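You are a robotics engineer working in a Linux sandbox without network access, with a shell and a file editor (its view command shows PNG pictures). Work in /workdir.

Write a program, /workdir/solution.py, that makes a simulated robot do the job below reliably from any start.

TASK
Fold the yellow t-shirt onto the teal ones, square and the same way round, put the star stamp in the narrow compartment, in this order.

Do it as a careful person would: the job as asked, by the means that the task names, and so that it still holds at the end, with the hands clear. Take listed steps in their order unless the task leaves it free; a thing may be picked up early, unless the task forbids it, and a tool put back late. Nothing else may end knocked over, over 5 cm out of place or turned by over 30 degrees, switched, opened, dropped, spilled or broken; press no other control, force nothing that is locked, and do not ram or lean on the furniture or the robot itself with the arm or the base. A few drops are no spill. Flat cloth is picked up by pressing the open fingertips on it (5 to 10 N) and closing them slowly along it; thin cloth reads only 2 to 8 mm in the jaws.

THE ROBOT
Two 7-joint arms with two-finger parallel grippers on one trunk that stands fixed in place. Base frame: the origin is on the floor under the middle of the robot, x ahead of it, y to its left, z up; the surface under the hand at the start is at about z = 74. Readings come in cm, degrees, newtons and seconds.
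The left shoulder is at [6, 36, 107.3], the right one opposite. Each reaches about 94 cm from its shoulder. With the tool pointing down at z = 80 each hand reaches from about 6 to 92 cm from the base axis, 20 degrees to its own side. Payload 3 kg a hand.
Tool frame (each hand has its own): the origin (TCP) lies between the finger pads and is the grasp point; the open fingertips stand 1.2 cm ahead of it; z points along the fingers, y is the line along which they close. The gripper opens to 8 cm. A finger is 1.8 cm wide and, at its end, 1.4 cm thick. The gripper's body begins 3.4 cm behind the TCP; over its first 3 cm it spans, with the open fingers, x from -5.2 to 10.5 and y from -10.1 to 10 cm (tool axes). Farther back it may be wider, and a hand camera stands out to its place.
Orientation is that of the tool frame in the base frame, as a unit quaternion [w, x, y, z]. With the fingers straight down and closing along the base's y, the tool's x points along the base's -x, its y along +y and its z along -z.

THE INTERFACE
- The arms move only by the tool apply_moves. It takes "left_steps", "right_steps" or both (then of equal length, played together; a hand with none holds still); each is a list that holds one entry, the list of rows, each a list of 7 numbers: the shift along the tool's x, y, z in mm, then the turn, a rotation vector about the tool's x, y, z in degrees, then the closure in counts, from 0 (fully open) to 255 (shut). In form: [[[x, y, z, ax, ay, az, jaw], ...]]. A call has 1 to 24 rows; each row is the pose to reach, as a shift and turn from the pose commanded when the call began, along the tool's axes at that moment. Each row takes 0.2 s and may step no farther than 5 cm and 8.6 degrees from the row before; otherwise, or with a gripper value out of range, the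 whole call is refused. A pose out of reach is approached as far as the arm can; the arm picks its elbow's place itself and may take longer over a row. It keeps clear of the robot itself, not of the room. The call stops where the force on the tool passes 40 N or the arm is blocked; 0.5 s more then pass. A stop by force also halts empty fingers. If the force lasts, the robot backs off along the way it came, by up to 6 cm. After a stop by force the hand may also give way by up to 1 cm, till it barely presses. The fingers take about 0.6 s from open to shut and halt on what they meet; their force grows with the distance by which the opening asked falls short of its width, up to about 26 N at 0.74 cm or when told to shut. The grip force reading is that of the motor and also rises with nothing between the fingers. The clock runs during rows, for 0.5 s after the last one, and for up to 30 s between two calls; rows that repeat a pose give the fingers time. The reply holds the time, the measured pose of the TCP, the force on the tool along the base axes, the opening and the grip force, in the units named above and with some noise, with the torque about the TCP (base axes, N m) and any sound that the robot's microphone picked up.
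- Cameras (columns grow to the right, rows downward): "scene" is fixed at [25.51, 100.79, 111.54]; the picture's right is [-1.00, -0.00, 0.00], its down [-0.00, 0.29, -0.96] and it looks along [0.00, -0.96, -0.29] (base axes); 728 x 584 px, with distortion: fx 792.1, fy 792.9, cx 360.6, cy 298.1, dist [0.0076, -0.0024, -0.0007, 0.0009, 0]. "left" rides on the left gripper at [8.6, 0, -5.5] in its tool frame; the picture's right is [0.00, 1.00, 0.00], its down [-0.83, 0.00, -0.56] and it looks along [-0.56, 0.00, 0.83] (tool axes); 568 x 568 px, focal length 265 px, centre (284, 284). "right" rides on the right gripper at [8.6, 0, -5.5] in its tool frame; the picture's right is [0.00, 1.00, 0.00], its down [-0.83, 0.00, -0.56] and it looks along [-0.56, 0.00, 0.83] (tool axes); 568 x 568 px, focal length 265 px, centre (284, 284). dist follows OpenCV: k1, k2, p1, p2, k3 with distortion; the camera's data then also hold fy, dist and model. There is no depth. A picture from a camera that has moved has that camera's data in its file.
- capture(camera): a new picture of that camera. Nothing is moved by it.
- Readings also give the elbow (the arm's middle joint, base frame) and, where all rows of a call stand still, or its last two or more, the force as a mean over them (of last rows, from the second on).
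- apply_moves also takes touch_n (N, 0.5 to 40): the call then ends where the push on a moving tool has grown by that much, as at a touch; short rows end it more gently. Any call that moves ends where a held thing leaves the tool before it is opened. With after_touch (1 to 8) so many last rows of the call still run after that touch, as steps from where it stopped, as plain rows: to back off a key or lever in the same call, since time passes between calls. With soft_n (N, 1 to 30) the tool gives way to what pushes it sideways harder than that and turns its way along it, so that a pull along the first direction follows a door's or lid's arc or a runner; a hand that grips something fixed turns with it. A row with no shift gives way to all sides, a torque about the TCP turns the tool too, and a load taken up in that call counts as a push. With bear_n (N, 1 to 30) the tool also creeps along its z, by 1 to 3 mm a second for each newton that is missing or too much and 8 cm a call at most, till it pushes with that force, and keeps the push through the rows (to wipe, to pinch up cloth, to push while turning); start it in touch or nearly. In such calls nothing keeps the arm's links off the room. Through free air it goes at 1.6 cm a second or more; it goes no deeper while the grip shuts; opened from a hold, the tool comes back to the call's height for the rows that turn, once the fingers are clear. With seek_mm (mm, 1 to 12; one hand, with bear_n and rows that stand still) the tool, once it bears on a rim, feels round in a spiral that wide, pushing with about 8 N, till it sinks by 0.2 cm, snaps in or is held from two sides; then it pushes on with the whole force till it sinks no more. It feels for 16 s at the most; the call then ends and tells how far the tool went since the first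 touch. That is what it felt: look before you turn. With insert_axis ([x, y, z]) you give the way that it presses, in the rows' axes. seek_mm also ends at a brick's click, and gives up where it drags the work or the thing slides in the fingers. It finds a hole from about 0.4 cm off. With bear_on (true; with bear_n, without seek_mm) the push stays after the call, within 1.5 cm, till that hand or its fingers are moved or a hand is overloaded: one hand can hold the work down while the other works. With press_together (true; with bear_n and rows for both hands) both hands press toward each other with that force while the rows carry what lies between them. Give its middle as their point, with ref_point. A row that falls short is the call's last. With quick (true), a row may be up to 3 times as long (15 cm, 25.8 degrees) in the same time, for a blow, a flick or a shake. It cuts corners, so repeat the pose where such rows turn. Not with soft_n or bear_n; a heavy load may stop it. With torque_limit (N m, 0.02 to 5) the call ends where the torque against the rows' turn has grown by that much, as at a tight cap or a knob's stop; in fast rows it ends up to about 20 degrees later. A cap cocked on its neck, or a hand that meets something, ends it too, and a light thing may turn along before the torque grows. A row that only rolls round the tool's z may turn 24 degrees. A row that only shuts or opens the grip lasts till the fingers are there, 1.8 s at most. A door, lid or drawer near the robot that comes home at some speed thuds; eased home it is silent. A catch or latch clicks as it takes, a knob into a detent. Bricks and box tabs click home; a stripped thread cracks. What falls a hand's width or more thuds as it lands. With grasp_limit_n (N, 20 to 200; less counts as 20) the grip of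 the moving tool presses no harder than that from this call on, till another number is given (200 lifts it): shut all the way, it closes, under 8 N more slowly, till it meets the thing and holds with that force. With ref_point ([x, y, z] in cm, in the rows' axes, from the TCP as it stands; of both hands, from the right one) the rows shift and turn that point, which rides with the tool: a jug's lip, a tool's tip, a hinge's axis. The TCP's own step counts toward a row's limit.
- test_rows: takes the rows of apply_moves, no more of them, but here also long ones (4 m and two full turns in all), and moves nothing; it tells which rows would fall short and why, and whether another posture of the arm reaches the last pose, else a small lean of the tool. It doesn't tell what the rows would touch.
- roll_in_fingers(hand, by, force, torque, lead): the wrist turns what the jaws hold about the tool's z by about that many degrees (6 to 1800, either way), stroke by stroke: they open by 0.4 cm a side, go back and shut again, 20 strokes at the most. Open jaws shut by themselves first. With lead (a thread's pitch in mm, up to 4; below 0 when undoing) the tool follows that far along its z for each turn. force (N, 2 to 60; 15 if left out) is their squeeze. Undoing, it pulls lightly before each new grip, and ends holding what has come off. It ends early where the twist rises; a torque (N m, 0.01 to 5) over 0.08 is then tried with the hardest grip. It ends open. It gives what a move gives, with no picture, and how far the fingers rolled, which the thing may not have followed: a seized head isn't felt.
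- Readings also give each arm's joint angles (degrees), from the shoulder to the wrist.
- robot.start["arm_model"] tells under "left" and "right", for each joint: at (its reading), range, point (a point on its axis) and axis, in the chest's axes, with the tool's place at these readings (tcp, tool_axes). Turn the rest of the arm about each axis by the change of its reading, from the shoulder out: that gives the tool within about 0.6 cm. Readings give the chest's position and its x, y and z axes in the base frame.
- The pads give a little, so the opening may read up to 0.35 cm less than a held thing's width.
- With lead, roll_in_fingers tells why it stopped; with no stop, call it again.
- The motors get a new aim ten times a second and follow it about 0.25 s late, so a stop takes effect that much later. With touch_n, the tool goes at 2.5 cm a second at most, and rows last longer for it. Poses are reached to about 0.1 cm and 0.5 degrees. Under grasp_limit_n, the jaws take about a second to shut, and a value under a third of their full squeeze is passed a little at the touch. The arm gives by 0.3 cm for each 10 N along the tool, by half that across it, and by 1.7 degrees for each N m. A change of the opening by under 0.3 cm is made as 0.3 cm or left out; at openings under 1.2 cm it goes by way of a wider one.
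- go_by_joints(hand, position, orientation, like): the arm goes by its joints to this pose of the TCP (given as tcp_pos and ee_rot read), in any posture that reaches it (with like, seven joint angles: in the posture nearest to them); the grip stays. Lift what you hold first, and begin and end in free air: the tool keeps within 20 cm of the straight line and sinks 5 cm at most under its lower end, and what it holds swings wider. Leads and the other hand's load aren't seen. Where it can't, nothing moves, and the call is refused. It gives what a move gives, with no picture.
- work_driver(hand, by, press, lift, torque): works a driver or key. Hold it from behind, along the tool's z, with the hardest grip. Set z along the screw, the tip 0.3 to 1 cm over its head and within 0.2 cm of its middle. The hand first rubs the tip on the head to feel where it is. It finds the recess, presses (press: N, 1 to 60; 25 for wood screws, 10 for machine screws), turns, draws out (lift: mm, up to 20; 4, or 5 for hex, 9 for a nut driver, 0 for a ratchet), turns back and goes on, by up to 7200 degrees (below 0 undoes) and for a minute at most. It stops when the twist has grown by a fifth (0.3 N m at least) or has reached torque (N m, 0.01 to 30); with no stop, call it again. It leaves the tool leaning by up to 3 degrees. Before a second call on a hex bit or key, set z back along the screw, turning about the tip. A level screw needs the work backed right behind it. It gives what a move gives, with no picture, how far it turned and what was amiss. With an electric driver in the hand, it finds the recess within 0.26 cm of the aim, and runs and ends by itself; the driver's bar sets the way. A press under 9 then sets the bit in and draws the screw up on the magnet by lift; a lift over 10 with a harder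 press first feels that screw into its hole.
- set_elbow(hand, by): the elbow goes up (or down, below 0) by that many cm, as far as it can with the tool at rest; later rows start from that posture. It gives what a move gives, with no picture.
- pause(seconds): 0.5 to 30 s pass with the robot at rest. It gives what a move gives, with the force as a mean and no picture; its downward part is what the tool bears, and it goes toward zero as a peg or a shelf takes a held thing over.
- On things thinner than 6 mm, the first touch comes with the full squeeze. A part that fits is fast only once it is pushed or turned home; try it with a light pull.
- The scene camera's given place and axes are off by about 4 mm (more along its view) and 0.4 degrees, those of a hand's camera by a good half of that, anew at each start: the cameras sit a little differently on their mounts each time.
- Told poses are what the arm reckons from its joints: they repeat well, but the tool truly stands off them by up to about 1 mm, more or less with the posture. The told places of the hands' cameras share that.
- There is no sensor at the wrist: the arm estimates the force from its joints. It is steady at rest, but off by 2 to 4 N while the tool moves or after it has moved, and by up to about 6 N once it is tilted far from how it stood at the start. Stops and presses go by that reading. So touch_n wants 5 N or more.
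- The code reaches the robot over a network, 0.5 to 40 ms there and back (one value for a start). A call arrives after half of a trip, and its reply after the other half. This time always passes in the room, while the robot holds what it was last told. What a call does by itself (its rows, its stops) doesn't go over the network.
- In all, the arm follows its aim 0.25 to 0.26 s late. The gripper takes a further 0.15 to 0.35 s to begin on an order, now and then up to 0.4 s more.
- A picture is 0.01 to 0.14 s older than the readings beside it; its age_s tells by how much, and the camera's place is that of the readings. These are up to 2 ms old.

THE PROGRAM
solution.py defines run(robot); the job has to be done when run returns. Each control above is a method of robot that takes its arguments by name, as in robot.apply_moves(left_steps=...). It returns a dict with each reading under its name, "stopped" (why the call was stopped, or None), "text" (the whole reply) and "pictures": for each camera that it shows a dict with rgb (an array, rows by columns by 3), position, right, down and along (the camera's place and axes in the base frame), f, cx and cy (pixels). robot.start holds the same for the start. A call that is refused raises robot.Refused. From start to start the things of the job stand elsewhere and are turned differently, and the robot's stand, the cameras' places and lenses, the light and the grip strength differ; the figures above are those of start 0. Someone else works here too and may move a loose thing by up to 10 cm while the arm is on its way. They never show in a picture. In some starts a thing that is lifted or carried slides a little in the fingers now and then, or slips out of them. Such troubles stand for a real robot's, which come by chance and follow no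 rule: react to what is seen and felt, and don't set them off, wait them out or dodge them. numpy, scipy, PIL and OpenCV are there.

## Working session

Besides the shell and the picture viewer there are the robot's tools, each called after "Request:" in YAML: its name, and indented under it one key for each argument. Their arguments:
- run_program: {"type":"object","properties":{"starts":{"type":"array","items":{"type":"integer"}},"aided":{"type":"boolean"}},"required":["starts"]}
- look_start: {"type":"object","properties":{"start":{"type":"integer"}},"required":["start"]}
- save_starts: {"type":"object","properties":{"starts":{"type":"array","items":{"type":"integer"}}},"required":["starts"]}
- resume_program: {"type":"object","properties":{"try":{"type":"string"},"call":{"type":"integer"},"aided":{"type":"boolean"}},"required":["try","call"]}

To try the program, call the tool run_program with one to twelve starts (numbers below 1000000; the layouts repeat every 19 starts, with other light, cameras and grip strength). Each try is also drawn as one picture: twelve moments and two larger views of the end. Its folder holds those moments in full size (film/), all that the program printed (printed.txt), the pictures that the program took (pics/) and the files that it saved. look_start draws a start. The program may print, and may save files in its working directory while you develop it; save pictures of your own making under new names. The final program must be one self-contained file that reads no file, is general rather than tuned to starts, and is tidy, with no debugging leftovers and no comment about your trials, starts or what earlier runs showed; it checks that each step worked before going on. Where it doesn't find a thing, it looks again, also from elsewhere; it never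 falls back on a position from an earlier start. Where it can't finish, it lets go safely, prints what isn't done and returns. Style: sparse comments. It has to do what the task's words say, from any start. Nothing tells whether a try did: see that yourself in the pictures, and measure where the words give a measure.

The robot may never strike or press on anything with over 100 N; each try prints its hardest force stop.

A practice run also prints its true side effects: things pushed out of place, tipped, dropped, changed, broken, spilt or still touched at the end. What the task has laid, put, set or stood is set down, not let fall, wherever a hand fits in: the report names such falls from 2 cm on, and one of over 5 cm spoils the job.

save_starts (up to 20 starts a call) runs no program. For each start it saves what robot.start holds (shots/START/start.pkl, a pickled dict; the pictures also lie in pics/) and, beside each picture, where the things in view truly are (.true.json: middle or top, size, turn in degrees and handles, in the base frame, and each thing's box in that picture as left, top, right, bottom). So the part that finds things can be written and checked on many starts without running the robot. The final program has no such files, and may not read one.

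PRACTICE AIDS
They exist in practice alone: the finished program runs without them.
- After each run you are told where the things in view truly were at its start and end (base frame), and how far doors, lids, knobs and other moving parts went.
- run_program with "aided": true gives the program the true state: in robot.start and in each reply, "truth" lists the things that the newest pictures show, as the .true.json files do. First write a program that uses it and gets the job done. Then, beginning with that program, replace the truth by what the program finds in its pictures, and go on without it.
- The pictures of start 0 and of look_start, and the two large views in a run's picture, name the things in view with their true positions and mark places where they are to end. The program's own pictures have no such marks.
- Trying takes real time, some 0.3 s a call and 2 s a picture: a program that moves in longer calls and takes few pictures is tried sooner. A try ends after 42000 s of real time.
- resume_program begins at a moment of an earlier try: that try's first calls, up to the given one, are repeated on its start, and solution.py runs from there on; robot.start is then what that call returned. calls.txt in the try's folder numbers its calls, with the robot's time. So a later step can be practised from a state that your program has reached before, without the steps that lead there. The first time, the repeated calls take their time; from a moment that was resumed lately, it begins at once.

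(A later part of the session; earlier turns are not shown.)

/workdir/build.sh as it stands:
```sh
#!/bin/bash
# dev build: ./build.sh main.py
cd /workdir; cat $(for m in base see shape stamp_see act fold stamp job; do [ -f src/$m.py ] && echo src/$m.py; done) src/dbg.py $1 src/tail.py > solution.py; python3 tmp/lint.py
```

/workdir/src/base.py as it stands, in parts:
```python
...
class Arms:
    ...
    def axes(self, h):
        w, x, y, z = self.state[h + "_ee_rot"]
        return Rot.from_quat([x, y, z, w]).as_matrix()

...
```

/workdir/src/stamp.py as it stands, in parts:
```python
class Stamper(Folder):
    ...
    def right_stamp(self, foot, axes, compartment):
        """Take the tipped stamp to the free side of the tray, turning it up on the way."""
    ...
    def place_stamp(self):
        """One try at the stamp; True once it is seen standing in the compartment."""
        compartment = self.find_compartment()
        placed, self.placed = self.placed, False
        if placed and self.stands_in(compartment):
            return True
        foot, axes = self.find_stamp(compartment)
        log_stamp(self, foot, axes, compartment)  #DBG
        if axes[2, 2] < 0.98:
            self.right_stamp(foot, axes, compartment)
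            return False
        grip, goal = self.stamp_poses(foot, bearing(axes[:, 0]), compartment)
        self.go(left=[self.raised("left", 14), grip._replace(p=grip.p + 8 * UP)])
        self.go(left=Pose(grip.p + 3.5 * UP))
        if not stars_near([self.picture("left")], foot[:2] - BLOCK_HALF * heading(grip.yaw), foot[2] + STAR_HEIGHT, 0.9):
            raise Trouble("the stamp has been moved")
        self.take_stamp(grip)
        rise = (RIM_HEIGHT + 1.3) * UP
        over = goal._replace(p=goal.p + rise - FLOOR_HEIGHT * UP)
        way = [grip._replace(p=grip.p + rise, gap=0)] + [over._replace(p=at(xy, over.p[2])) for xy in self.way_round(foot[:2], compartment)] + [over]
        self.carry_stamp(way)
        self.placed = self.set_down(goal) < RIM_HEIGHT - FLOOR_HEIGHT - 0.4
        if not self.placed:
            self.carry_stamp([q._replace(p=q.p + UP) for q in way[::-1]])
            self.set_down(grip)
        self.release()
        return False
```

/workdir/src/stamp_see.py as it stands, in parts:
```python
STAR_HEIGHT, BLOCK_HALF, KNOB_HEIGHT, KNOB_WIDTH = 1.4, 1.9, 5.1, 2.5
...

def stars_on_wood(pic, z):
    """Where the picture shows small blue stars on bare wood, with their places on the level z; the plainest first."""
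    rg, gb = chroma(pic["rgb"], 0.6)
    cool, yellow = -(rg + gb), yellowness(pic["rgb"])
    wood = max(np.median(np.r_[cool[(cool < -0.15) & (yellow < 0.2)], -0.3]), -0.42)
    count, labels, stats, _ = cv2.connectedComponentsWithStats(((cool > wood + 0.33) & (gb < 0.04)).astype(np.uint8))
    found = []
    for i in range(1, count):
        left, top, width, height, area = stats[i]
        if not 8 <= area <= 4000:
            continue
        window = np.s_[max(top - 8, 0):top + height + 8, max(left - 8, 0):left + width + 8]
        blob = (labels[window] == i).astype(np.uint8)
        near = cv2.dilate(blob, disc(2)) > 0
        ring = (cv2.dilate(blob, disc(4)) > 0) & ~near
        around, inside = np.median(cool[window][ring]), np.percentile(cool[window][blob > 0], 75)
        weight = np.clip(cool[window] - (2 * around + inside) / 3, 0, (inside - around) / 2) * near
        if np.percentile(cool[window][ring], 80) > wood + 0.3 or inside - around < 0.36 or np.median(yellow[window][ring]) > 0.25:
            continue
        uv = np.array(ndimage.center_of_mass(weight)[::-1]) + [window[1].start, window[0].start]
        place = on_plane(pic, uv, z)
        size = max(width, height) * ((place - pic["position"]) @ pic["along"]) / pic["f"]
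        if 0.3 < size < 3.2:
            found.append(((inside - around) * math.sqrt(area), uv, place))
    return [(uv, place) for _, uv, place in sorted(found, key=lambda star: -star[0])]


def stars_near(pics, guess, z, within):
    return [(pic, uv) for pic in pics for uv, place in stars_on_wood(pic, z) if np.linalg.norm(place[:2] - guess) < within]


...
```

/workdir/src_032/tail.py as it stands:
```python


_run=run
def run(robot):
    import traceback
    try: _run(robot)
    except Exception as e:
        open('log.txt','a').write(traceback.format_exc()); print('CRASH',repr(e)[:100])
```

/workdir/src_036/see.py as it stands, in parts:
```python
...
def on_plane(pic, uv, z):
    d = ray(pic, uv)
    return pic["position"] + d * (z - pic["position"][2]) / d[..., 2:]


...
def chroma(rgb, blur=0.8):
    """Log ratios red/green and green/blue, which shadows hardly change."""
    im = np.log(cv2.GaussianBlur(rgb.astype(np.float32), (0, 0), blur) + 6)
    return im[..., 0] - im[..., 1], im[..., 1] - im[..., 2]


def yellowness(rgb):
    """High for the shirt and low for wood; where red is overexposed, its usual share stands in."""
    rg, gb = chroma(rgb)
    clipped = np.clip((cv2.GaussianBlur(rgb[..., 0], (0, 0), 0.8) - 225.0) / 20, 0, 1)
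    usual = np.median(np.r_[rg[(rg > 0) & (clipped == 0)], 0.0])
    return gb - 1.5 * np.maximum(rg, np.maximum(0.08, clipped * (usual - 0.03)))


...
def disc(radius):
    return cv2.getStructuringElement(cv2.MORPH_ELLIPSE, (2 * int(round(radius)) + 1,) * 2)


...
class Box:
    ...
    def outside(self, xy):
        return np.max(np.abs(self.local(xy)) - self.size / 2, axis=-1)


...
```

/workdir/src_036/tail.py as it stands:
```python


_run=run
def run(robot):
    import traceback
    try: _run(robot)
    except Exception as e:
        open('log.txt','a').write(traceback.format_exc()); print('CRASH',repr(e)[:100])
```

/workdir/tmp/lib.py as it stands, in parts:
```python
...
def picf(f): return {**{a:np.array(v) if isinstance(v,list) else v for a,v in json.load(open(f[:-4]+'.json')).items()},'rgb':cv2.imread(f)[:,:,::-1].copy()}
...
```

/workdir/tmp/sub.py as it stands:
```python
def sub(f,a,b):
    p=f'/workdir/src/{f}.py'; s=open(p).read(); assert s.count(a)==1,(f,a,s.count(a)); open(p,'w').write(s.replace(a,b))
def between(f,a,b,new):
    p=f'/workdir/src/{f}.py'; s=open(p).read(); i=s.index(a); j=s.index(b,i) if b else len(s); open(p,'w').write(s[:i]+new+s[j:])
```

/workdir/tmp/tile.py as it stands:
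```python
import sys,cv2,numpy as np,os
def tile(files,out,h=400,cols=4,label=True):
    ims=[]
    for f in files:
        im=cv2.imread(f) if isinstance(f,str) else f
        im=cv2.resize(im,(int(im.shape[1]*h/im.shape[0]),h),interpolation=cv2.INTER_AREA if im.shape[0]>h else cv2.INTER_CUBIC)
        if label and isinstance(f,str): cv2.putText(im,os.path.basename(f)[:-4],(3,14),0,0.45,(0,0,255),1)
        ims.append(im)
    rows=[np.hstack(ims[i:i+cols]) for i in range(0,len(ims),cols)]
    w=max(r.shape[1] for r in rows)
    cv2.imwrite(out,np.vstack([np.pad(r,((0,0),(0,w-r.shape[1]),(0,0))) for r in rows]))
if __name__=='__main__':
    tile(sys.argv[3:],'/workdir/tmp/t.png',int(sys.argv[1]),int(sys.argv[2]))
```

```bash
cd /workdir && sed -n 140,330p src/see.py; cat src/shape.py
```

```text
            self.edge = outline(self.mask)
            self.centre = from_map(np.argwhere(self.mask).mean(0)[::-1])
            self.corners = corners(self.edge)
            self.whole = (cv2.dilate(self.mask, disc(2)) > self.known).sum() < 30
            self.depth = (cv2.distanceTransform(self.mask, cv2.DIST_L2, 5)
                          - cv2.distanceTransform(1 - self.mask, cv2.DIST_L2, 5)) * CELL

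    def inside(self, xy):
        """How far points lie inside the outline (below 0: outside)."""
        return sample(self.depth, to_map(np.atleast_2d(xy)), -20.0)

    def has_moved(self, pic):
        """Whether a later picture shows cloth well outside this outline, or none well inside it."""
        now = Cloth(pic, self.z)
        wrong = (now.known > 0) & np.where(now.mask > 0, self.depth < -1.8, self.depth > 1.8)
        log_wrong(wrong.sum() * CELL ** 2)  #DBG
        return wrong.sum() * CELL ** 2 > 20


class Box:
    """A rectangle on the table."""

    def __init__(self, centre, turn, size):
        self.size = np.array(size)
        self.put(centre, turn)

    def put(self, centre, turn):
        self.centre, self.turn = np.array(centre), wrap(turn)
        self.axes = np.array([heading(turn), heading(turn + 90)])

    def local(self, xy):
        return (xy - self.centre) @ self.axes.T

    def place(self, own):
        return self.centre + np.asarray(own, float) @ self.axes

    def outside(self, xy):
        return np.max(np.abs(self.local(xy)) - self.size / 2, axis=-1)


class Outline(Box):
    """The rectangle that an outline keeps to, with its first axis near `way`."""

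    def __init__(self, edge, way):
        centre, size, turn = cv2.minAreaRect(edge.astype(np.float32))
        quarters = round((bearing(way) - turn) / 90)
        guess = [*centre, turn + 90 * quarters, *(size[::-1] if quarters % 2 else size)]
        v = optimize.least_squares(lambda v: Box(v[:2], v[2], v[3:]).outside(edge), guess, loss="soft_l1", f_scale=0.2).x
        super().__init__(v[:2], v[2], v[3:])
        self.own = self.local(edge)
        self.bulge = np.abs(self.own).max(0) - self.size / 2
        self.dent = -self.outside(edge).min()  #DBG

    def end(self, sign, band=6.5):
        """How far the outline reaches along the first axis, near its middle."""
        return sign * np.max(sign * self.own[np.abs(self.own[:, 1]) < band, 0])

    def end_at(self, sign, across):
        """How far the outline reaches along the first axis, this far to the left of its middle."""
        off = np.where(sign * self.own[:, 0] > 0, np.abs(self.own[:, 1] - across), np.inf)
        return float(np.median(self.own[off < off.min() + 0.9, 0]))

    @property
    def length(self):
        return self.end(1) - self.end(-1)


def patches(mask, least):
    """The middles and areas of the patches of a mask, largest first."""
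    _, _, stats, middles = cv2.connectedComponentsWithStats(mask.astype(np.uint8))
    order = 1 + np.argsort(-stats[1:, cv2.CC_STAT_AREA])
    return [(middles[i], stats[i, cv2.CC_STAT_AREA]) for i in order if stats[i, cv2.CC_STAT_AREA] >= least]


def teal_mask(rgb, valid):
    rg, _ = chroma(rgb)
    seed = largest(cv2.morphologyEx(((rg < -0.3) & (valid > 0)).astype(np.uint8), cv2.MORPH_OPEN, disc(3)))
    if seed.sum() < 300:
        return np.zeros(rg.shape, np.uint8)
    mask = (rg < (np.median(rg[seed > 0]) + 0.15) / 2) & (valid > 0)
    return ndimage.binary_fill_holes(largest(cv2.morphologyEx(mask.astype(np.uint8), cv2.MORPH_OPEN, disc(1)))).astype(np.uint8)


def stars(rgb, mask):
    """The red and the blue patches printed on a shirt."""
    rg, gb = chroma(rgb)
    inner = cv2.erode(mask, disc(3)) > 0
    if not inner.any():
        return [], []
    red = inner & (rg > max(np.median(rg[inner]), 0) + 0.4)
    blue = inner & (gb < min(np.median(gb[inner]) - 0.3, 0))
    return patches(red, 12), patches(blue, 40)


def meeting_point(pics, places):
    """The point nearest to the lines of sight through these places."""
    planes = [np.eye(3) - np.outer(*[unit(ray(pic, uv))] * 2) for pic, uv in zip(pics, places)]
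    return np.linalg.solve(sum(planes), sum(m @ pic["position"] for m, pic in zip(planes, pics)))


def star_places(pic, z):
    """Where the blue, the left red and the right red star of the top teal shirt lie, or None."""
    red, blue = stars(pic["rgb"], teal_mask(pic["rgb"], np.ones(pic["rgb"].shape[:2])))
    if len(red) < 2 or not blue:
        return None
    middle, *pair = on_plane(pic, [blue[0][0], red[0][0], red[1][0]], z)[:, :2]
    return np.array([middle, *sorted(pair, key=lambda p: -left_of(2 * middle - sum(pair)) @ p)])


class Pile(Outline):
    """The top teal shirt: its outline, which points to the collar, its stars and its height."""

    def __init__(self, edge, places, top):
        super().__init__(edge, places[0] - places[1:].mean(0))
        self.top, self.marks = top, self.local(places)

    def has_moved(self, pic):
        """Whether the picture shows teal cloth on the table well away from this outline."""
        places = on_plane(pic, np.argwhere(teal_mask(pic["rgb"], unhidden(pic)))[:, ::-1], self.top - 2)[:, :2]
        return np.sum((self.outside(places) > 3.5) & (self.outside(places) < 14)) > 120


def find_pile(pics):
    """The top teal shirt from two pictures, or None."""
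    marks = [stars(pic["rgb"], teal_mask(pic["rgb"], unhidden(pic))) for pic in pics]
    if not all(len(red) >= 2 and blue for red, blue in marks):
        return None
    middle = meeting_point(pics, [blue[0][0] for _, blue in marks])
    rgb, known = plan_view(pics[-1], middle[2] - 0.75)
    mask = teal_mask(rgb, known)
    if not mask.any() or (cv2.dilate(mask, disc(2)) > known).any():
        return None
    places = star_places(pics[-1], middle[2])
    return Pile(outline(mask), places, middle[2])


def table_limits(pic, z):
    """x of the table's near edge and y of its right edge, where the wood ends; None for one that is not in view."""
    rgb, known = plan_view(pic, z)
    rg, gb = chroma(rgb, 1.5)
    warm = np.where((known > 0) & (cv2.dilate(yellow_mask(rgb, known), disc(5)) == 0), rg + gb, np.nan)

    def end_of_wood(strip):
        profile = np.array([np.nanmedian(line) if np.isfinite(line).sum() > 30 else np.nan for line in strip])
        drop = np.nan_to_num(np.array([profile[i - 12:i - 2].mean() - profile[i + 2:i + 12].mean()
                                       for i in range(12, len(profile) - 12)]))
        i = int(np.argmax(drop))
        steep = np.nan_to_num(profile[i + 4:i + 19] - profile[i + 6:i + 21])
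        return i + 5 + int(np.argmax(steep)) if drop[i] > 0.12 else None

    (c0, r0), (c1, r1) = to_map([[55, -10], [14, -50]]).astype(int)
    row = end_of_wood(warm[r0:r1, c0:c1])
    near = None if row is None else float(from_map([0, r0 + row])[0])
    (c0, r0), (c1, r1) = to_map([[90, -45], [42, -87]]).astype(int)
    col = end_of_wood(warm[r0:r1, c0:c1].T)
    return near, None if col is None else float(from_map([c0 + col, 0])[1])


def lowest_point(pics, top):
    """The lowest tip of the shirt that hangs from `top`, carved out of its silhouettes."""
    span = np.arange(-15, 15.1, 0.4)
    heights = np.arange(top[2] - 62, top[2] - 6, 0.4)
    grid = np.stack(np.meshgrid(top[0] + span, top[1] + span, heights, indexing="ij"), -1)
    miss, seen = np.zeros(grid.shape[:3]), np.zeros(grid.shape[:3])
    for pic in pics:
        free = unhidden(pic)
        mask = yellow_mask(pic["rgb"], np.ones_like(free))
        if not mask.any():
            continue
        uv = project(pic, grid)
        visible = sample(np.maximum(free, mask).astype(np.float32), uv) > 0.5
        away = sample(cv2.distanceTransform(1 - mask, cv2.DIST_L2, 5), uv) * ((grid - pic["position"]) @ pic["along"]) / pic["f"]
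        miss = np.maximum(miss, np.where(visible, away, 0))
        seen += visible
    solid = largest_volume((miss < 0.2) & (seen >= 2))
    if solid is None:
        return None
    floor = np.flatnonzero(solid.any((0, 1)))[0]
    slab = solid[:, :, floor:floor + 4]
    labels, _ = ndimage.label(slab, np.ones((3, 3, 3)))
    tip = np.bincount(labels[:, :, 0][slab[:, :, 0]]).argmax()
    return at(grid[:, :, floor:floor + 4][labels == tip].mean(0), heights[floor])


def largest_volume(solid):
    labels, n = ndimage.label(solid, np.ones((3, 3, 3)))
    return labels == 1 + np.bincount(labels[solid])[1:].argmax() if n else None


# Half the outline of a t-shirt as (along, across), from the middle of the hem to the back of the neck.
HALF_SHIRT = np.array([[0, 0], [0, 15.3], [24.6, 15.6], [24.8, 19.8], [33.3, 24.6], [38, 15], [43, 4.8], [42, 0]])
HEM, SLEEVE, NECK = HALF_SHIRT[1], HALF_SHIRT[4], HALF_SHIRT[6]
SHOULDER = np.array([37.0, 17.0])
KEY_POINTS = [point * [1, side] for point in (HEM, SLEEVE) for side in (1, -1)]
BEND = 1.0


class Pattern:
    """The flat shirt's outline, its corners and the distance from it."""

    def __init__(self, half):
        mask = np.zeros((700, 800), np.uint8)
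        self.polygon = np.vstack([half, half[-2:0:-1] * [1, -1]])
        cv2.fillPoly(mask, [np.round(self.pixel(self.polygon)).astype(np.int32)], 1)
        self.depth = (cv2.distanceTransform(mask, cv2.DIST_L2, 5) - cv2.distanceTransform(1 - mask, cv2.DIST_L2, 5)) / 10
        ends = zip(self.polygon, np.roll(self.polygon, -1, 0))
        self.edge = np.vstack([np.linspace(a, b, max(1, round(np.linalg.norm(b - a) / 1.2)), endpoint=False) for a, b in ends])
        self.corners = corners(outline_of(self.polygon[::-1]))

    @staticmethod
    def pixel(points):
        return points[..., ::-1] * 10 + [400, 130]

    def inside(self, points):
        pixel = self.pixel(points)
        held = np.clip(pixel, 0, [799, 699])
        return sample(self.depth, held) - np.linalg.norm(pixel - held, axis=-1) / 10


PATTERN = Pattern(HALF_SHIRT)


class Lie:
    """How the shirt lies: the middle of its hem, its heading, and one straight crease beyond which it is turned over."""

    def __init__(self, cloth, values):
        self.values = np.asarray(values, float)
        self.origin, self.axes = self.values[:2], np.array([heading(values[2]), heading(values[2] + 90)])
        self.normal, self.offset = heading(values[3]), values[4] + heading(values[3]) @ cloth.centre
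        self.cloth = cloth

    def own(self, xy):
        return (xy - self.origin) @ self.axes.T

    def beyond(self, xy):
        return xy @ self.normal - self.offset

    def mirrored(self, xy):
        return xy - (2 * self.beyond(xy) + BEND)[..., None] * self.normal

    def place(self, points):
        """Where points of the pattern lie."""
        xy = self.origin + np.asarray(points, float) @ self.axes
        return np.where((self.beyond(xy) > -BEND / 2)[..., None], self.mirrored(xy), xy)

    def layers(self, xy):
        """How far places lie inside the part before the crease and inside the part beyond it."""
        return [PATTERN.inside(self.own(q)) for q in (xy, self.mirrored(xy))]

    def misfit(self):
        edge = self.cloth.edge[::4]
        return np.r_[np.minimum(np.maximum(*self.layers(edge)), -self.beyond(edge)),
                     np.minimum(self.cloth.inside(self.place(PATTERN.edge)), 0)]

    @property
    def error(self):
        return float(np.sqrt(np.mean(np.minimum(self.misfit() ** 2, 16))))

    def crease_at(self, along):
        """How far to the left of the shirt's middle the crease runs."""
        return -self.beyond(self.origin + along * self.axes[0]) / (self.normal @ self.axes[1] + 1e-9)

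    def other_way(self):
        """The same lie, with the part beyond the crease taken as the one that stayed."""
        x, y, turn, normal, offset = self.values
        return Lie(self.cloth, [*self.mirrored(self.origin), wrap(2 * normal + 180 - turn), normal, offset])

    def refined(self, weights=1.0):
        fit = optimize.least_squares(lambda v: Lie(self.cloth, v).misfit() * weights, self.values, loss="soft_l1", f_scale=0.5,
                                     x_scale=[1, 1, 3, 3, 1], diff_step=1e-3, max_nfev=25)
        return Lie(self.cloth, fit.x)

    def on_body(self, shoulders):
        """Which terms of the misfit belong to the body, taken this wide at the top."""
        own = np.vstack([self.own(self.cloth.edge[::4]), PATTERN.edge])
        return np.abs(own[:, 1]) < np.where(own[:, 0] > 20, shoulders, np.inf)

    def by_body(self, shoulders=HEM[1] - 1.5):
        """This lie fitted anew without the sleeves, which often lie short."""
        lie = self.refined(self.on_body(shoulders))
        return lie.refined(lie.on_body(shoulders))

    def flat(self):
        """The lie without a crease, if the body of the shirt keeps to that."""
        lie = Lie(self.cloth, [*self.values[:3], 0, 100]).by_body(9.0)
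        fits = np.sqrt(np.mean(lie.misfit()[lie.on_body(9.0)] ** 2)) < 1.0
        return lie if fits and PATTERN.inside(lie.own(self.cloth.edge)).min() > -3.0 else None


def fit_lie(cloth):
    """The lie that explains the outline best."""
    hull = cv2.approxPolyDP(cv2.convexHull(cloth.edge.astype(np.float32)), 0.8, True)[:, 0]
    creases = [(0.0, 100.0)]
    for a, b in sorted(zip(hull, np.roll(hull, -1, 0)), key=lambda e: -np.linalg.norm(e[1] - e[0]))[:5]:
        normal = unit(left_of(b - a))
        normal *= np.sign(normal @ (a - cloth.centre))
        creases.append((bearing(normal), normal @ (a - cloth.centre)))
    guesses = []
    for seen in cloth.corners:
        for own in PATTERN.corners:
            turn = bearing(seen.inward) - bearing(own.inward)
            origin = seen.p - own.p @ [heading(turn), heading(turn + 90)]
            guesses += [Lie(cloth, [*origin, turn, *crease]) for crease in creases]
    fits = [guess.refined() for guess in sorted(guesses, key=lambda lie: lie.error)[:14]]
    best = min(fits, key=lambda lie: lie.error, default=None)
    return best.other_way() if best and best.beyond(best.origin + NECK[0] / 2 * best.axes[0]) > 0 else best
```

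```bash
cd /workdir && python3 - <<'E'
exec(open('/workdir/tmp/sub.py').read())
sub('stamp','''        if axes[2, 2] < 0.98:
            self.right_stamp(foot, axes, compartment)
''','''        if axes[2, 2] < 0.98:
            if abs(axes[2, 2]) < 0.15 and compartment.outside(foot[:2] + np.outer([0, KNOB_HEIGHT], axes[:2, 2])).max() < -1.5:
                return True
            self.right_stamp(foot, axes, compartment)
''')
sub('stamp','True once it is seen standing in the compartment','True once it is seen in the compartment')
E
./build.sh tmp/e19.py
```

```text
(no output)
```

Request:
run_program:
  starts: [0,6]
  aided: true

```text
start 0: the program ran to its end; ended at 135 s after 74 calls; force stops 0; side effects: none; picture: runs/038_start0/film.png
truly, at the start (base frame, cm): yellow t-shirt middle [67.3, -50.1, 76.2], its own corners (two of the hem, then the upper outer ends) [[62.6, -53.0, 74.3], [67.7, -49.4, 74.2], [71.4, -55.8, 74.1], [61.4, -39.3, 74.2]], the middle of its top edge [71.4, -46.0, 74.2], 22% lying open; star stamp middle [35.4, 46.5, 77.1], turned -88.0 degrees; narrow compartment top [37.0, 21.1, 74.5], turned -90.0 degrees; folded teal t-shirt middle [52.9, 21.0, 77.6], turned -90.0 degrees; folded teal t-shirt middle [53.6, 21.0, 75.5], turned -91.0 degrees; shirt tray middle [49.9, 21.1, 74.8], turned -90.0 degrees
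truly, at the end (base frame, cm): yellow t-shirt middle [67.3, -50.1, 76.2], its own corners (two of the hem, then the upper outer ends) [[62.6, -53.0, 74.3], [67.7, -49.4, 74.2], [71.4, -55.8, 74.1], [61.4, -39.3, 74.2]], the middle of its top edge [71.4, -46.0, 74.2], 22% lying open; star stamp middle [36.8, 21.2, 77.6], turned -179.0 degrees; narrow compartment top [37.0, 21.1, 74.5], turned -90.0 degrees; folded teal t-shirt middle [52.9, 21.0, 77.6], turned -90.0 degrees; folded teal t-shirt middle [53.6, 21.0, 75.5], turned -91.0 degrees; shirt tray middle [49.9, 21.1, 74.8], turned -90.0 degrees

start 6: the program ran to its end; ended at 314 s after 185 calls; force stops 0; side effects: none; picture: runs/038_start6/film.png
truly, at the start (base frame, cm): yellow t-shirt middle [76.5, -55.8, 76.2], its own corners (two of the hem, then the upper outer ends) [[71.6, -58.4, 74.3], [76.8, -55.2, 74.2], [80.1, -61.8, 74.1], [71.4, -44.6, 74.2]], the middle of its top edge [80.8, -52.0, 74.2], 22% lying open; star stamp middle [43.2, 34.9, 77.1], turned -103.0 degrees; narrow compartment top [42.9, 12.6, 74.5], turned -87.0 degrees; folded teal t-shirt middle [58.8, 13.4, 77.6], turned -86.0 degrees; shirt tray middle [55.7, 13.4, 74.8], turned -87.0 degrees; folded teal t-shirt middle [59.7, 13.8, 75.5], turned -87.0 degrees
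truly, at the end (base frame, cm): yellow t-shirt middle [76.5, -55.8, 76.2], its own corners (two of the hem, then the upper outer ends) [[71.6, -58.4, 74.3], [76.8, -55.2, 74.2], [80.1, -61.8, 74.1], [71.4, -44.6, 74.2]], the middle of its top edge [80.8, -52.0, 74.2], 22% lying open; star stamp middle [42.9, 12.6, 77.6], turned 94.0 degrees; narrow compartment top [42.9, 12.6, 74.5], turned -87.0 degrees; folded teal t-shirt middle [58.8, 13.4, 77.6], turned -86.0 degrees; folded teal t-shirt middle [59.7, 13.8, 75.5], turned -87.0 degrees; shirt tray middle [55.7, 13.4, 74.8], turned -87.0 degrees
```

```bash
cd /workdir; for s in 0 6; do echo "== $s"; grep -E "dropped|RESULT|TROUBLE|righting|stamp err|set down|STOP|SHORT|tipped fit|Trace" runs/038_start$s/log.txt | cut -c1-200; done
```

```text
== 0
[dropped [36.3,38.2,75.9] tilt 90 local [-0.5 17. ]] t=43.3 c=31 r=53
   tipped fit [36.32 36.52 75.8 ] axis [-0.01  1.   -0.  ] n=5 gaps [0.05 0.07 0.01 0.05 0.03] shape [0.1  0.16 0.17 0.1  0.27]
[stamp err [ 0.01  0.07 -0.11] tilt 90/90] t=58.4 c=39 r=72
[righting [36.3 40.5 76.2] 91 [ -1. -35.] -> [46.9 -6.4 79.8] 30 [35. 20.]] t=58.4 c=39 r=72
[set down -0.07 f=[0.5,1.5,2.3]] t=83.6 c=46 r=103 L=[46.8,-6.5,79.7] 2.46 R=[59.9,-45.9,96.0] 8.0 j=[123,81,-67,63][-5,8,-5,-11]
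[stamp err [-0.06  0.06  0.05] tilt 0/0] t=104.8 c=57 r=128
[set down -0.06 f=[-0.7,-0.1,0.3]] t=121.8 c=65 r=151 L=[36.8,21.2,79.5] 2.44 R=[59.9,-45.9,96.0] 8.0 j=[45,9,-14,13][-5,8,-5,-11]
[RESULT None [36.8,21.2,77.6] tilt 0 local [0. 0.]] t=135.2 c=74 r=166
== 6
   tipped fit [40.12 29.84 75.1 ] axis [-0.01 -0.04  1.  ] n=4 gaps [0.02 0.03 0.04 0.02] shape [0.27 0.34 0.33 0.35]
   tipped fit [40.12 29.84 75.1 ] axis [-0.01 -0.04  1.  ] n=4 gaps [0.02 0.03 0.04 0.02] shape [0.27 0.34 0.33 0.35]
[dropped [44.7,30.3,75.9] tilt 90 local [ 2.9 17.4]] t=74.2 c=48 r=95
   tipped fit [43.69 31.67 75.74] axis [ 0.6  -0.8   0.04] n=4 gaps [0.03 0.03 0.01 0.02] shape [0.21 0.22 0.23 0.21]
[stamp err [ 0.04 -0.02 -0.09] tilt 88/90] t=89.2 c=56 r=114
[righting [45.9 28.7 76.4] -53 [ 2. -2.] -> [ 43.3 -15.5  76.4] -180 [-0. -0.]] t=89.2 c=56 r=114
[set down -0.12 f=[2.0,0.7,0.3]] t=111.1 c=63 r=142 L=[43.3,-15.5,76.3] 2.4 R=[59.9,-45.9,96.0] 8.0 j=[33,45,21,-108][-9,8,-2,-11]
[TROUBLE Trouble the stamp is not in view] t=183.1 c=109 r=227 L=[36.8,-15.7,87.9] 8.0 R=[59.9,-45.9,96.0] 8.0 j=[91,29,-33,54][-9,8,-2,-11]
   tipped fit [ 47.13 -15.44  75.65] axis [-1.   -0.   -0.05] n=4 gaps [0.09 0.03 0.05 0.05] shape [0.38 0.25 0.23 0.34]
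[stamp err [-0.02  0.06 -0.34] tilt 93/90] t=246.9 c=151 r=307
[righting [ 43.1 -15.5  75.9] -181 [38.  2.] -> [ 47.4 -15.5  79.8] -180 [-40.  -0.]] t=246.9 c=151 r=308
[set down -0.14 f=[-1.1,-1.6,0.4]] t=265.9 c=157 r=332 L=[47.4,-15.6,79.7] 2.4 R=[59.9,-45.9,96.0] 8.0 j=[34,62,15,-140][-9,8,-2,-11]
[stamp err [-0.03  0.07  0.05] tilt 0/0] t=286.6 c=168 r=356
[set down -0.03 f=[0.7,0.4,2.0]] t=301.5 c=176 r=376 L=[42.9,12.7,79.6] 2.42 R=[59.9,-45.9,96.0] 8.0 j=[56,18,-20,20][-9,8,-2,-11]
[RESULT None [42.9,12.6,77.6] tilt 0 local [ 0.  -0.1]] t=314.3 c=185 r=391
```

```bash
cd /workdir && cut -c1-210 runs/038_start6/log.txt | head -60; ls runs/038_start6/pics | grep png | tr '\n' ' '
```

```text
[pile [58.13 13.49] 4.7 [20.84 17.55] ends -10.67 11.26 top 78.09] t=5.8 c=7 r=8
   compartment [42.88 12.74] 3.7 contrast 14.7
   stamp fit [ 43.35  34.91 -12.88   1.35] n=3 worst=0.11
   tipped fit [40.12 29.84 75.1 ] axis [-0.01 -0.04  1.  ] n=4 gaps [0.02 0.03 0.04 0.02] shape [0.27 0.34 0.33 0.35]
   tipped fit [40.12 29.84 75.1 ] axis [-0.01 -0.04  1.  ] n=4 gaps [0.02 0.03 0.04 0.02] shape [0.27 0.34 0.33 0.35]
   stamp fit [40.05 29.99 75.08  1.35] n=4 worst=0.10
[gripped] t=63.0 c=41 r=79 L=[40.1,30.1,79.1] 2.44 R=[60.0,-46.0,96.0] 8.0 j=[14,10,-3,-7][-9,8,-2,-11]
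     own=[[71.6,-58.4,74.3],[76.8,-55.2,74.2],[80.1,-61.8,74.1],[71.4,-44.6,74.2]] neck=[80.8,-52.0,74.2] open=0.22 top=80.5
[dropped [44.7,30.3,75.9] tilt 90 local [ 2.9 17.4]] t=74.2 c=48 r=95
[== place_stamp] t=74.2 c=48 r=95
   compartment [42.78 12.83] 3.7 contrast 13.7
   stamp fit [43.85 29.32 -6.13  2.2 ] n=4 worst=2.14
   tipped fit [43.69 31.67 75.74] axis [ 0.6  -0.8   0.04] n=4 gaps [0.03 0.03 0.01 0.02] shape [0.21 0.22 0.23 0.21]
[stamp err [ 0.04 -0.02 -0.09] tilt 88/90] t=89.2 c=56 r=114
[righting [45.9 28.7 76.4] -53 [ 2. -2.] -> [ 43.3 -15.5  76.4] -180 [-0. -0.]] t=89.2 c=56 r=114
[gripped] t=98.3 c=59 r=122 L=[45.8,28.7,76.4] 2.4 R=[59.9,-45.9,96.0] 8.0 j=[13,20,0,-56][-9,8,-2,-11]
     own=[[71.6,-58.4,74.3],[76.8,-55.2,74.2],[80.1,-61.8,74.1],[71.4,-44.6,74.2]] neck=[80.8,-52.0,74.2] open=0.22 top=80.5
[carried] t=108.5 c=61 r=138 L=[43.4,-15.6,77.9] 2.4 R=[59.9,-45.9,96.0] 8.0 j=[33,43,22,-109][-9,8,-2,-11]
     own=[[71.6,-58.4,74.3],[76.8,-55.2,74.2],[80.1,-61.8,74.1],[71.4,-44.6,74.2]] neck=[80.8,-52.0,74.2] open=0.22 top=80.5
[set down -0.12 f=[2.0,0.7,0.3]] t=111.1 c=63 r=142 L=[43.3,-15.5,76.3] 2.4 R=[59.9,-45.9,96.0] 8.0 j=[33,45,21,-108][-9,8,-2,-11]
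     own=[[71.6,-58.4,74.3],[76.8,-55.2,74.2],[80.1,-61.8,74.1],[71.4,-44.6,74.2]] neck=[80.8,-52.0,74.2] open=0.22 top=80.5
[== place_stamp] t=115.1 c=65 r=146
   compartment [42.88 12.84] 3.7 contrast 15.6
   stamp fit [ 45.02 -15.03 -43.09   1.7 ] n=2 worst=1.03
   stamp fit [ 44.99 -15.05 -43.05   1.69] n=2 worst=1.01
   stamp fit [ 45.46 -15.31 -15.99   2.15] n=3 worst=1.96
   stamp fit [ 45.46 -15.31 -15.99   2.15] n=3 worst=1.96
   stamp fit [ 45.55 -15.33 -13.37   2.15] n=3 worst=2.05
   stamp fit [ 45.55 -15.33 -13.37   2.15] n=3 worst=2.05
[TROUBLE Trouble the stamp is not in view] t=183.1 c=109 r=227 L=[36.8,-15.7,87.9] 8.0 R=[59.9,-45.9,96.0] 8.0 j=[91,29,-33,54][-9,8,-2,-11]
     own=[[71.6,-58.4,74.3],[76.8,-55.2,74.2],[80.1,-61.8,74.1],[71.4,-44.6,74.2]] neck=[80.8,-52.0,74.2] open=0.22 top=80.5
[upright left [91.2,28.7,-33.3,114.9,22.9,43.1,53.7] -> [58.5,24.2,0.6,115.6,-0.1,40.6,68.7]] t=188.7 c=114 r=232
[== place_stamp] t=188.7 c=114 r=232
   compartment [42.78 12.83] 3.7 contrast 14.9
   stamp fit [ 44.96 -15.13 -42.09   1.71] n=2 worst=1.08
   stamp fit [ 44.99 -15.11 -42.13   1.71] n=2 worst=1.10
   stamp fit [ 45.46 -15.71  -0.48   2.29] n=4 worst=1.81
   tipped fit [ 47.13 -15.44  75.65] axis [-1.   -0.   -0.05] n=4 gaps [0.09 0.03 0.05 0.05] shape [0.38 0.25 0.23 0.34]
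[stamp err [-0.02  0.06 -0.34] tilt 93/90] t=246.9 c=151 r=307
[comp err [-0.12  0.23] 0.7 local [  3.92 -28.58]] t=246.9 c=151 r=307
[righting [ 43.1 -15.5  75.9] -181 [38.  2.] -> [ 47.4 -15.5  79.8] -180 [-40.  -0.]] t=246.9 c=151 r=308
[gripped] t=259.0 c=154 r=321 L=[43.2,-15.4,75.9] 2.4 R=[59.9,-45.9,96.0] 8.0 j=[89,49,-34,-71][-9,8,-2,-11]
     own=[[71.6,-58.4,74.3],[76.8,-55.2,74.2],[80.1,-61.8,74.1],[71.4,-44.6,74.2]] neck=[80.8,-52.0,74.2] open=0.22 top=80.5
[carried] t=263.1 c=155 r=327 L=[47.4,-15.6,81.3] 2.4 R=[59.9,-45.9,96.0] 8.0 j=[34,60,15,-140][-9,8,-2,-11]
     own=[[71.6,-58.4,74.3],[76.8,-55.2,74.2],[80.1,-61.8,74.1],[71.4,-44.6,74.2]] neck=[80.8,-52.0,74.2] open=0.22 top=80.5
[set down -0.14 f=[-1.1,-1.6,0.4]] t=265.9 c=157 r=332 L=[47.4,-15.6,79.7] 2.4 R=[59.9,-45.9,96.0] 8.0 j=[34,62,15,-140][-9,8,-2,-11]
     own=[[71.6,-58.4,74.3],[76.8,-55.2,74.2],[80.1,-61.8,74.1],[71.4,-44.6,74.2]] neck=[80.8,-52.0,74.2] open=0.22 top=80.5
[== place_stamp] t=268.9 c=159 r=335
   compartment [42.78 12.73] 3.7 contrast 15.6
   stamp fit [ 48.57 -15.53   1.36   1.33] n=4 worst=0.14
[stamp err [-0.03  0.07  0.05] tilt 0/0] t=286.6 c=168 r=356
[comp err [-0.12  0.13] 0.7 local [  3.96 -28.57]] t=286.6 c=168 r=356
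[gripped] t=293.8 c=173 r=364 L=[48.5,-15.6,79.1] 2.42 R=[59.9,-45.9,96.0] 8.0 j=[64,44,-15,42][-9,8,-2,-11]
     own=[[71.6,-58.4,74.3],[76.8,-55.2,74.2],[80.1,-61.8,74.1],[71.4,-44.6,74.2]] neck=[80.8,-52.0,74.2] open=0.22 top=80.5
[carried] t=298.1 c=174 r=370 L=[42.8,12.7,82.0] 2.42 R=[59.9,-45.9,96.0] 8.0 j=[57,13,-22,25][-9,8,-2,-11]
     own=[[71.6,-58.4,74.3],[76.8,-55.2,74.2],[80.1,-61.8,74.1],[71.4,-44.6,74.2]] neck=[80.8,-52.0,74.2] open=0.22 top=80.5
[set down -0.03 f=[0.7,0.4,2.0]] t=301.5 c=176 r=376 L=[42.9,12.7,79.6] 2.42 R=[59.9,-45.9,96.0] 8.0 j=[56,18,-20,20][-9,8,-2,-11]
     own=[[71.6,-58.4,74.3],[76.8,-55.2,74.2],[80.1,-61.8,74.1],[71.4,-44.6,74.2]] neck=[80.8,-52.0,74.2] open=0.22 top=80.5
[== place_stamp] t=304.5 c=178 r=379
[upright left [56.2,13.0,-30.5,125.4,16.3,61.1,15.6] -> [26.8,11.2,-0.3,125.7,9.0,59.7,20.9]] t=307.4 c=180 r=382
000_left.png 000_right.png 000_scene.png 003_left.png 005_left.png 008_left.png 011_right.png 015_left.png 016_scene.png 018_left.png 021_left.png 025_left.png 027_left.png 030_left.png 032_left.png 035_left.png 036_scene.png 038_left.png 041_left.png 043_left.png 047_left.png 058_scene.png 060_left.png 063_left.png 065_left.png 068_left.png 076_left.png 084_left.png 087_left.png 089_left.png 092_left.png 094_left.png 095_scene.png 097_left.png 099_left.png 102_left.png 104_left.png 106_left.png 109_left.png 111_left.png 113_left.png 116_left.png 118_left.png 120_left.png 122_left.png 124_left.png 127_left.png 129_left.png 131_left.png 139_left.png 141_left.png 144_left.png 146_left.png 148_left.png 149_scene.png 151_left.png 153_left.png 156_left.png 158_left.png 160_left.png 162_left.png 165_left.png 167_left.png 169_left.png 171_left.png 173_left.png 176_left.png 178_left.png 184_left.png 191_left.png 193_left.png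 195_left.png 197_left.png 201_left.png 205_left.png 212_left.png 214_left.png 216_scene.png 
```

```bash
cd /workdir && python3 tmp/tile.py 380 4 runs/038_start6/pics/{087,089,092,094}_left.png runs/038_start6/pics/{141,144,146,148}_left.png
```

```text
(no output)
```

View /workdir/tmp/t.png

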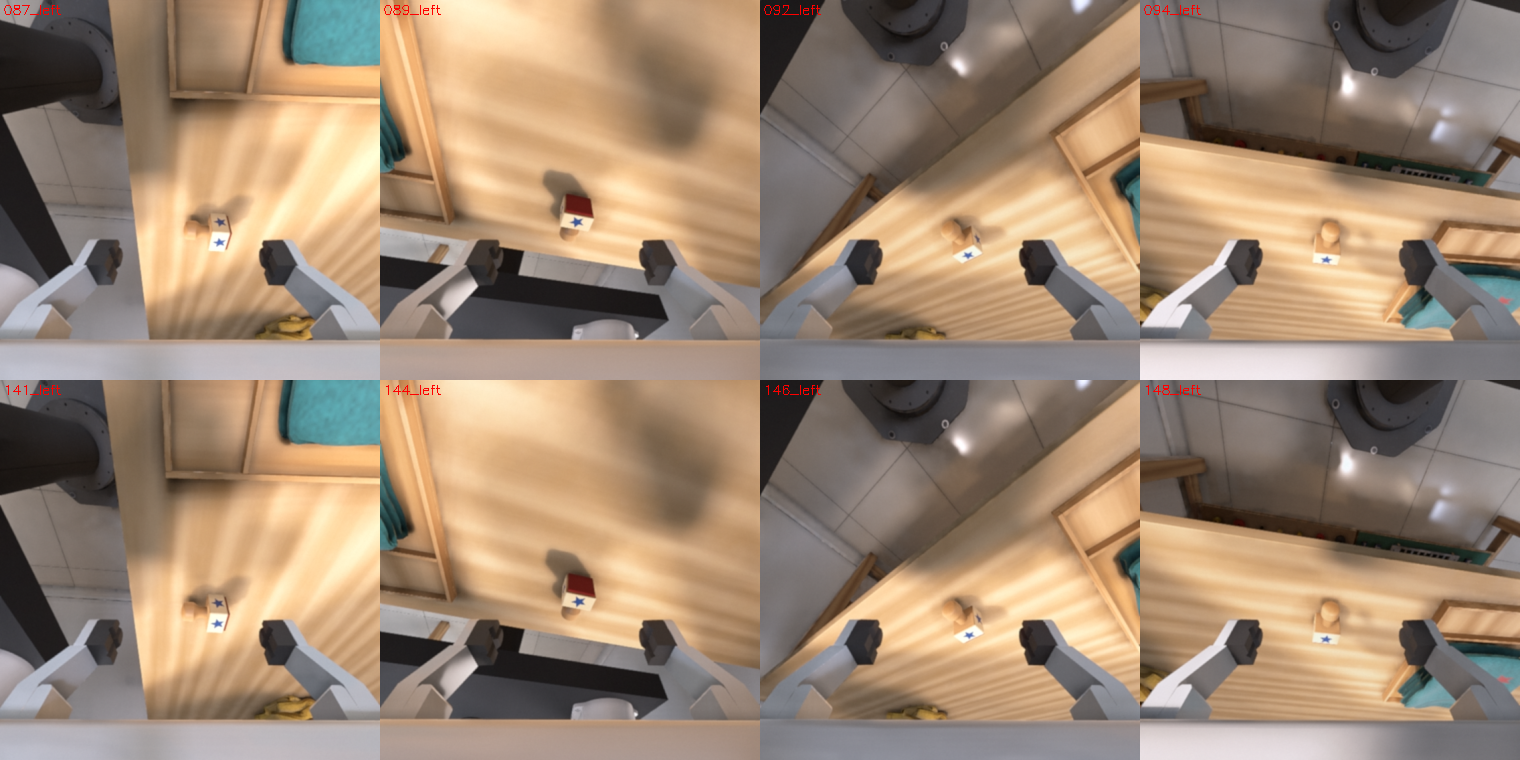

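```bash
cd /workdir && cat tmp/lib.py && cat > tmp/k5.py <<'E'
exec(open('/workdir/tmp/lib.py').read())
for n in ('087','089','092','094'):
    pic=picf(f'runs/038_start6/pics/{n}_left.png')
    rg, gb = chroma(pic["rgb"], 0.6)
    cool, yellow = -(rg + gb), yellowness(pic["rgb"])
    wood = max(np.median(np.r_[cool[(cool < -0.15) & (yellow < 0.2)], -0.3]), -0.42)
    count, labels, stats, cen = cv2.connectedComponentsWithStats(((cool > wood + 0.33) & (gb < 0.04)).astype(np.uint8))
    print(n,'wood',round(wood,2),[p.round(1).tolist() for _,p in stars_on_wood(pic,76.5)])
    for i in range(1,count):
        left, top, width, height, area = stats[i]
        if np.linalg.norm(cen[i]-[300,345])<60 and area>4:
            window = np.s_[max(top - 8, 0):top + height + 8, max(left - 8, 0):left + width + 8]
            blob = (labels[window] == i).astype(np.uint8)
            near = cv2.dilate(blob, disc(2)) > 0
            ring = (cv2.dilate(blob, disc(4)) > 0) & ~near
            around, inside = np.median(cool[window][ring]), np.percentile(cool[window][blob > 0], 75)
            print('   ',cen[i].round(),area,width,height,'p80-wood',round(np.percentile(cool[window][ring], 80)-wood,2),'in-around',round(inside-around,2),'around',round(around,2),'yel',round(np.median(yellow[window][ring]),2))
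E
python3 tmp/k5.py
```

```text
import sys,glob,pickle,re,json
src=''.join(open(f'/workdir/src/{m}.py').read() for m in 'base see shape stamp_see act fold stamp job'.split())
src='\n'.join(l for l in src.split('\n') if not l.rstrip().endswith('#DBG'))
exec(src)
def load(f): return pickle.load(open(f,'rb'))
def picf(f): return {**{a:np.array(v) if isinstance(v,list) else v for a,v in json.load(open(f[:-4]+'.json')).items()},'rgb':cv2.imread(f)[:,:,::-1].copy()}
def truths(k):
    T=json.load(open(glob.glob(f'/workdir/shots/{k%19}/pics/*scene.true.json')[0])); return T if isinstance(T,list) else T['things']
087 wood -0.42 [[47.0, -12.8, 76.5]]
    [329. 332.] 61 10 9 p80-wood 0.07 in-around 0.7 around -0.39 yel -0.08
    [327. 361.] 462 25 24 p80-wood 0.22 in-around 0.34 around -0.28 yel 0.01
089 wood -0.42 [[46.1, -15.8, 76.5]]
    [294. 332.] 142 16 13 p80-wood 0.17 in-around 0.89 around -0.27 yel -0.07
092 wood -0.42 []
    [311. 381.] 163 18 13 p80-wood 0.36 in-around 0.44 around -0.1 yel -0.07
094 wood -0.42 []
    [278. 388.] 151 17 12 p80-wood 0.34 in-around 0.45 around -0.14 yel -0.04
```

```bash
cd /workdir && cp src/stamp_see.py tmp/stamp_see_old.py && python3 - <<'E'
exec(open('/workdir/tmp/sub.py').read())
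between('stamp_see','def stars_on_wood','def stars_near','''def stars_on_wood(pic, z):
    """Where the picture shows small blue stars on bare wood, with their places on the level z; the plainest first."""
    rg, gb = chroma(pic["rgb"], 0.6)
    cool, yellow = -(rg + gb), yellowness(pic["rgb"])
    wood = max(np.median(np.r_[cool[(cool < -0.15) & (yellow < 0.2)], -0.3]), -0.42)
    found = []
    for level in (wood + 0.33, wood + 0.55):
        _, labels, stats, _ = cv2.connectedComponentsWithStats(((cool > level) & (gb < 0.04)).astype(np.uint8))
        for i, (left, top, width, height, area) in enumerate(stats):
            if not 8 <= area <= 4000:
                continue
            window = np.s_[max(top - 8, 0):top + height + 8, max(left - 8, 0):left + width + 8]
            blob = (labels[window] == i).astype(np.uint8)
            near = cv2.dilate(blob, disc(2)) > 0
            ring = (cv2.dilate(blob, disc(4)) > 0) & ~near
            around, inside = np.median(cool[window][ring]), np.percentile(cool[window][blob > 0], 75)
            if np.percentile(cool[window][ring], 80) > level - 0.03 or inside - around < 0.36 or np.median(yellow[window][ring]) > 0.25:
                continue
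            weight = np.clip(cool[window] - (2 * around + inside) / 3, 0, (inside - around) / 2) * near
            uv = np.array(ndimage.center_of_mass(weight)[::-1]) + [window[1].start, window[0].start]
            place = on_plane(pic, uv, z)
            size = max(width, height) * ((place - pic["position"]) @ pic["along"]) / pic["f"]
            if 0.3 < size < 3.2 and all(np.linalg.norm(uv - other) > 5 for _, other, _ in found):
                found.append(((inside - around) * math.sqrt(area), uv, place))
    return [(uv, place) for _, uv, place in sorted(found, key=lambda star: -star[0])]


''')
E
cat > tmp/k6.py <<'E'
exec(open('/workdir/tmp/lib.py').read())
new=stars_on_wood
s=open('tmp/stamp_see_old.py').read(); exec(s[s.index('def stars_on_wood'):s.index('def stars_near')].replace('def stars_on_wood','def old'))
for n in ('087','089','092','094'):
    pic=picf(f'runs/038_start6/pics/{n}_left.png'); print(n,len(old(pic,76.5)),len(new(pic,76.5)))
from multiprocessing import Pool
def one(f):
    pic=picf(f); a=old(pic,75.4); b=new(pic,75.4)
    ex=[(f,uv.round(),p[:2].round(1),k) for k,(uv,p) in enumerate(b) if all(np.linalg.norm(uv-u)>5 for u,_ in a) and 22<p[0]<85 and -30<p[1]<65]
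    return len(a),ex
fs=sorted(glob.glob('runs/03[3457]_*/pics/*.png'))+sorted(glob.glob('shots/*/pics/*scene.png'))
fs=[f for f in fs if 'right' not in f]
print(len(fs))
R=Pool(8).map(one,fs)
ex=[e for _,x in R for e in x]
print(sum(a for a,_ in R),len(ex))
pickle.dump(ex,open('tmp/ex.pkl','wb'))
tiles=[]
for f,uv,p,k in ex[::max(1,len(ex)//96)][:96]:
    im=cv2.imread(f); t=cv2.resize(cv2.getRectSubPix(im,(50,50),tuple(map(float,uv))),(100,100)); cv2.putText(t,f"{k}{f.split('_')[-1][0]}",(2,12),0,0.4,(0,0,255)); tiles.append(t)
while len(tiles)%12: tiles.append(np.zeros((100,100,3),np.uint8))
cv2.imwrite('tmp/t.png',np.vstack([np.hstack(tiles[i:i+12]) for i in range(0,len(tiles),12)]))
E
python3 tmp/k6.py
```

```text
087 1 2
089 1 1
092 0 1
094 0 2
634
744 403
```

View /workdir/tmp/t.png

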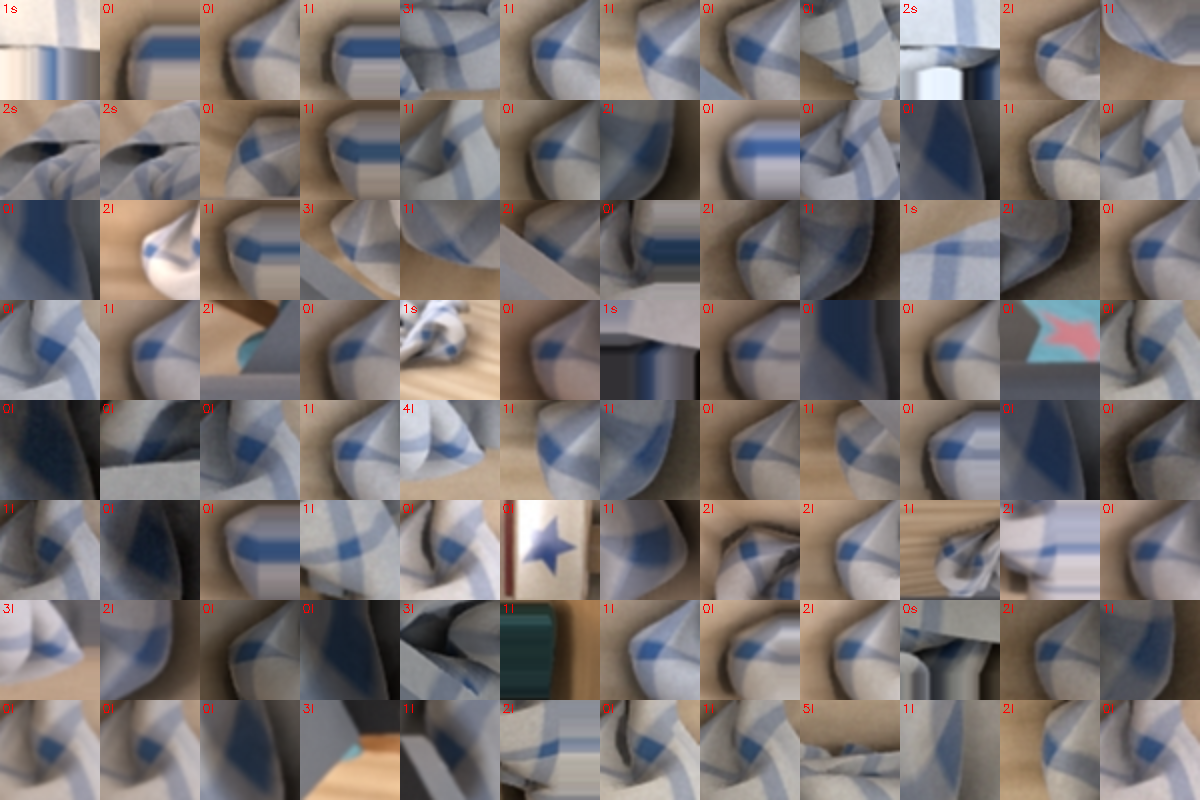

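```bash
cd /workdir && python3 - <<'E'
exec(open('/workdir/tmp/sub.py').read())
sub('stamp_see','''    for level in (wood + 0.33, wood + 0.55):
''','''    glare = (pic["rgb"][..., 0] > 225) & (cool < wood + 0.38)
    for level, share in ((wood + 0.33, 0.0), (wood + 0.55, 0.6)):
''')
sub('stamp_see','''            if np.percentile(cool[window][ring], 80) > level - 0.03 or inside - around < 0.36 or np.median(yellow[window][ring]) > 0.25:
''','''            if (np.percentile(cool[window][ring], 80) > level - 0.03 or inside - around < 0.36
                    or np.median(yellow[window][ring]) > 0.25 or glare[window][ring].mean() < share):
''')
E
python3 tmp/k6.py
```

```text
087 1 1
089 1 1
092 0 1
094 0 1
634
744 0Traceback (most recent call last):
  File "/workdir/tmp/k6.py", line 22, in <module>
    cv2.imwrite('tmp/t.png',np.vstack([np.hstack(tiles[i:i+12]) for i in range(0,len(tiles),12)]))
                            ~~~~~~~~~^^^^^^^^^^^^^^^^^^^^^^^^^^^^^^^^^^^^^^^^^^^^^^^^^^^^^^^^^^^^
    return _nx.concatenate(arrs, 0, dtype=dtype, casting=casting)
           ~~~~~~~~~~~~~~~^^^^^^^^^^^^^^^^^^^^^^^^^^^^^^^^^^^^^^^
ValueError: need at least one array to concatenate
```

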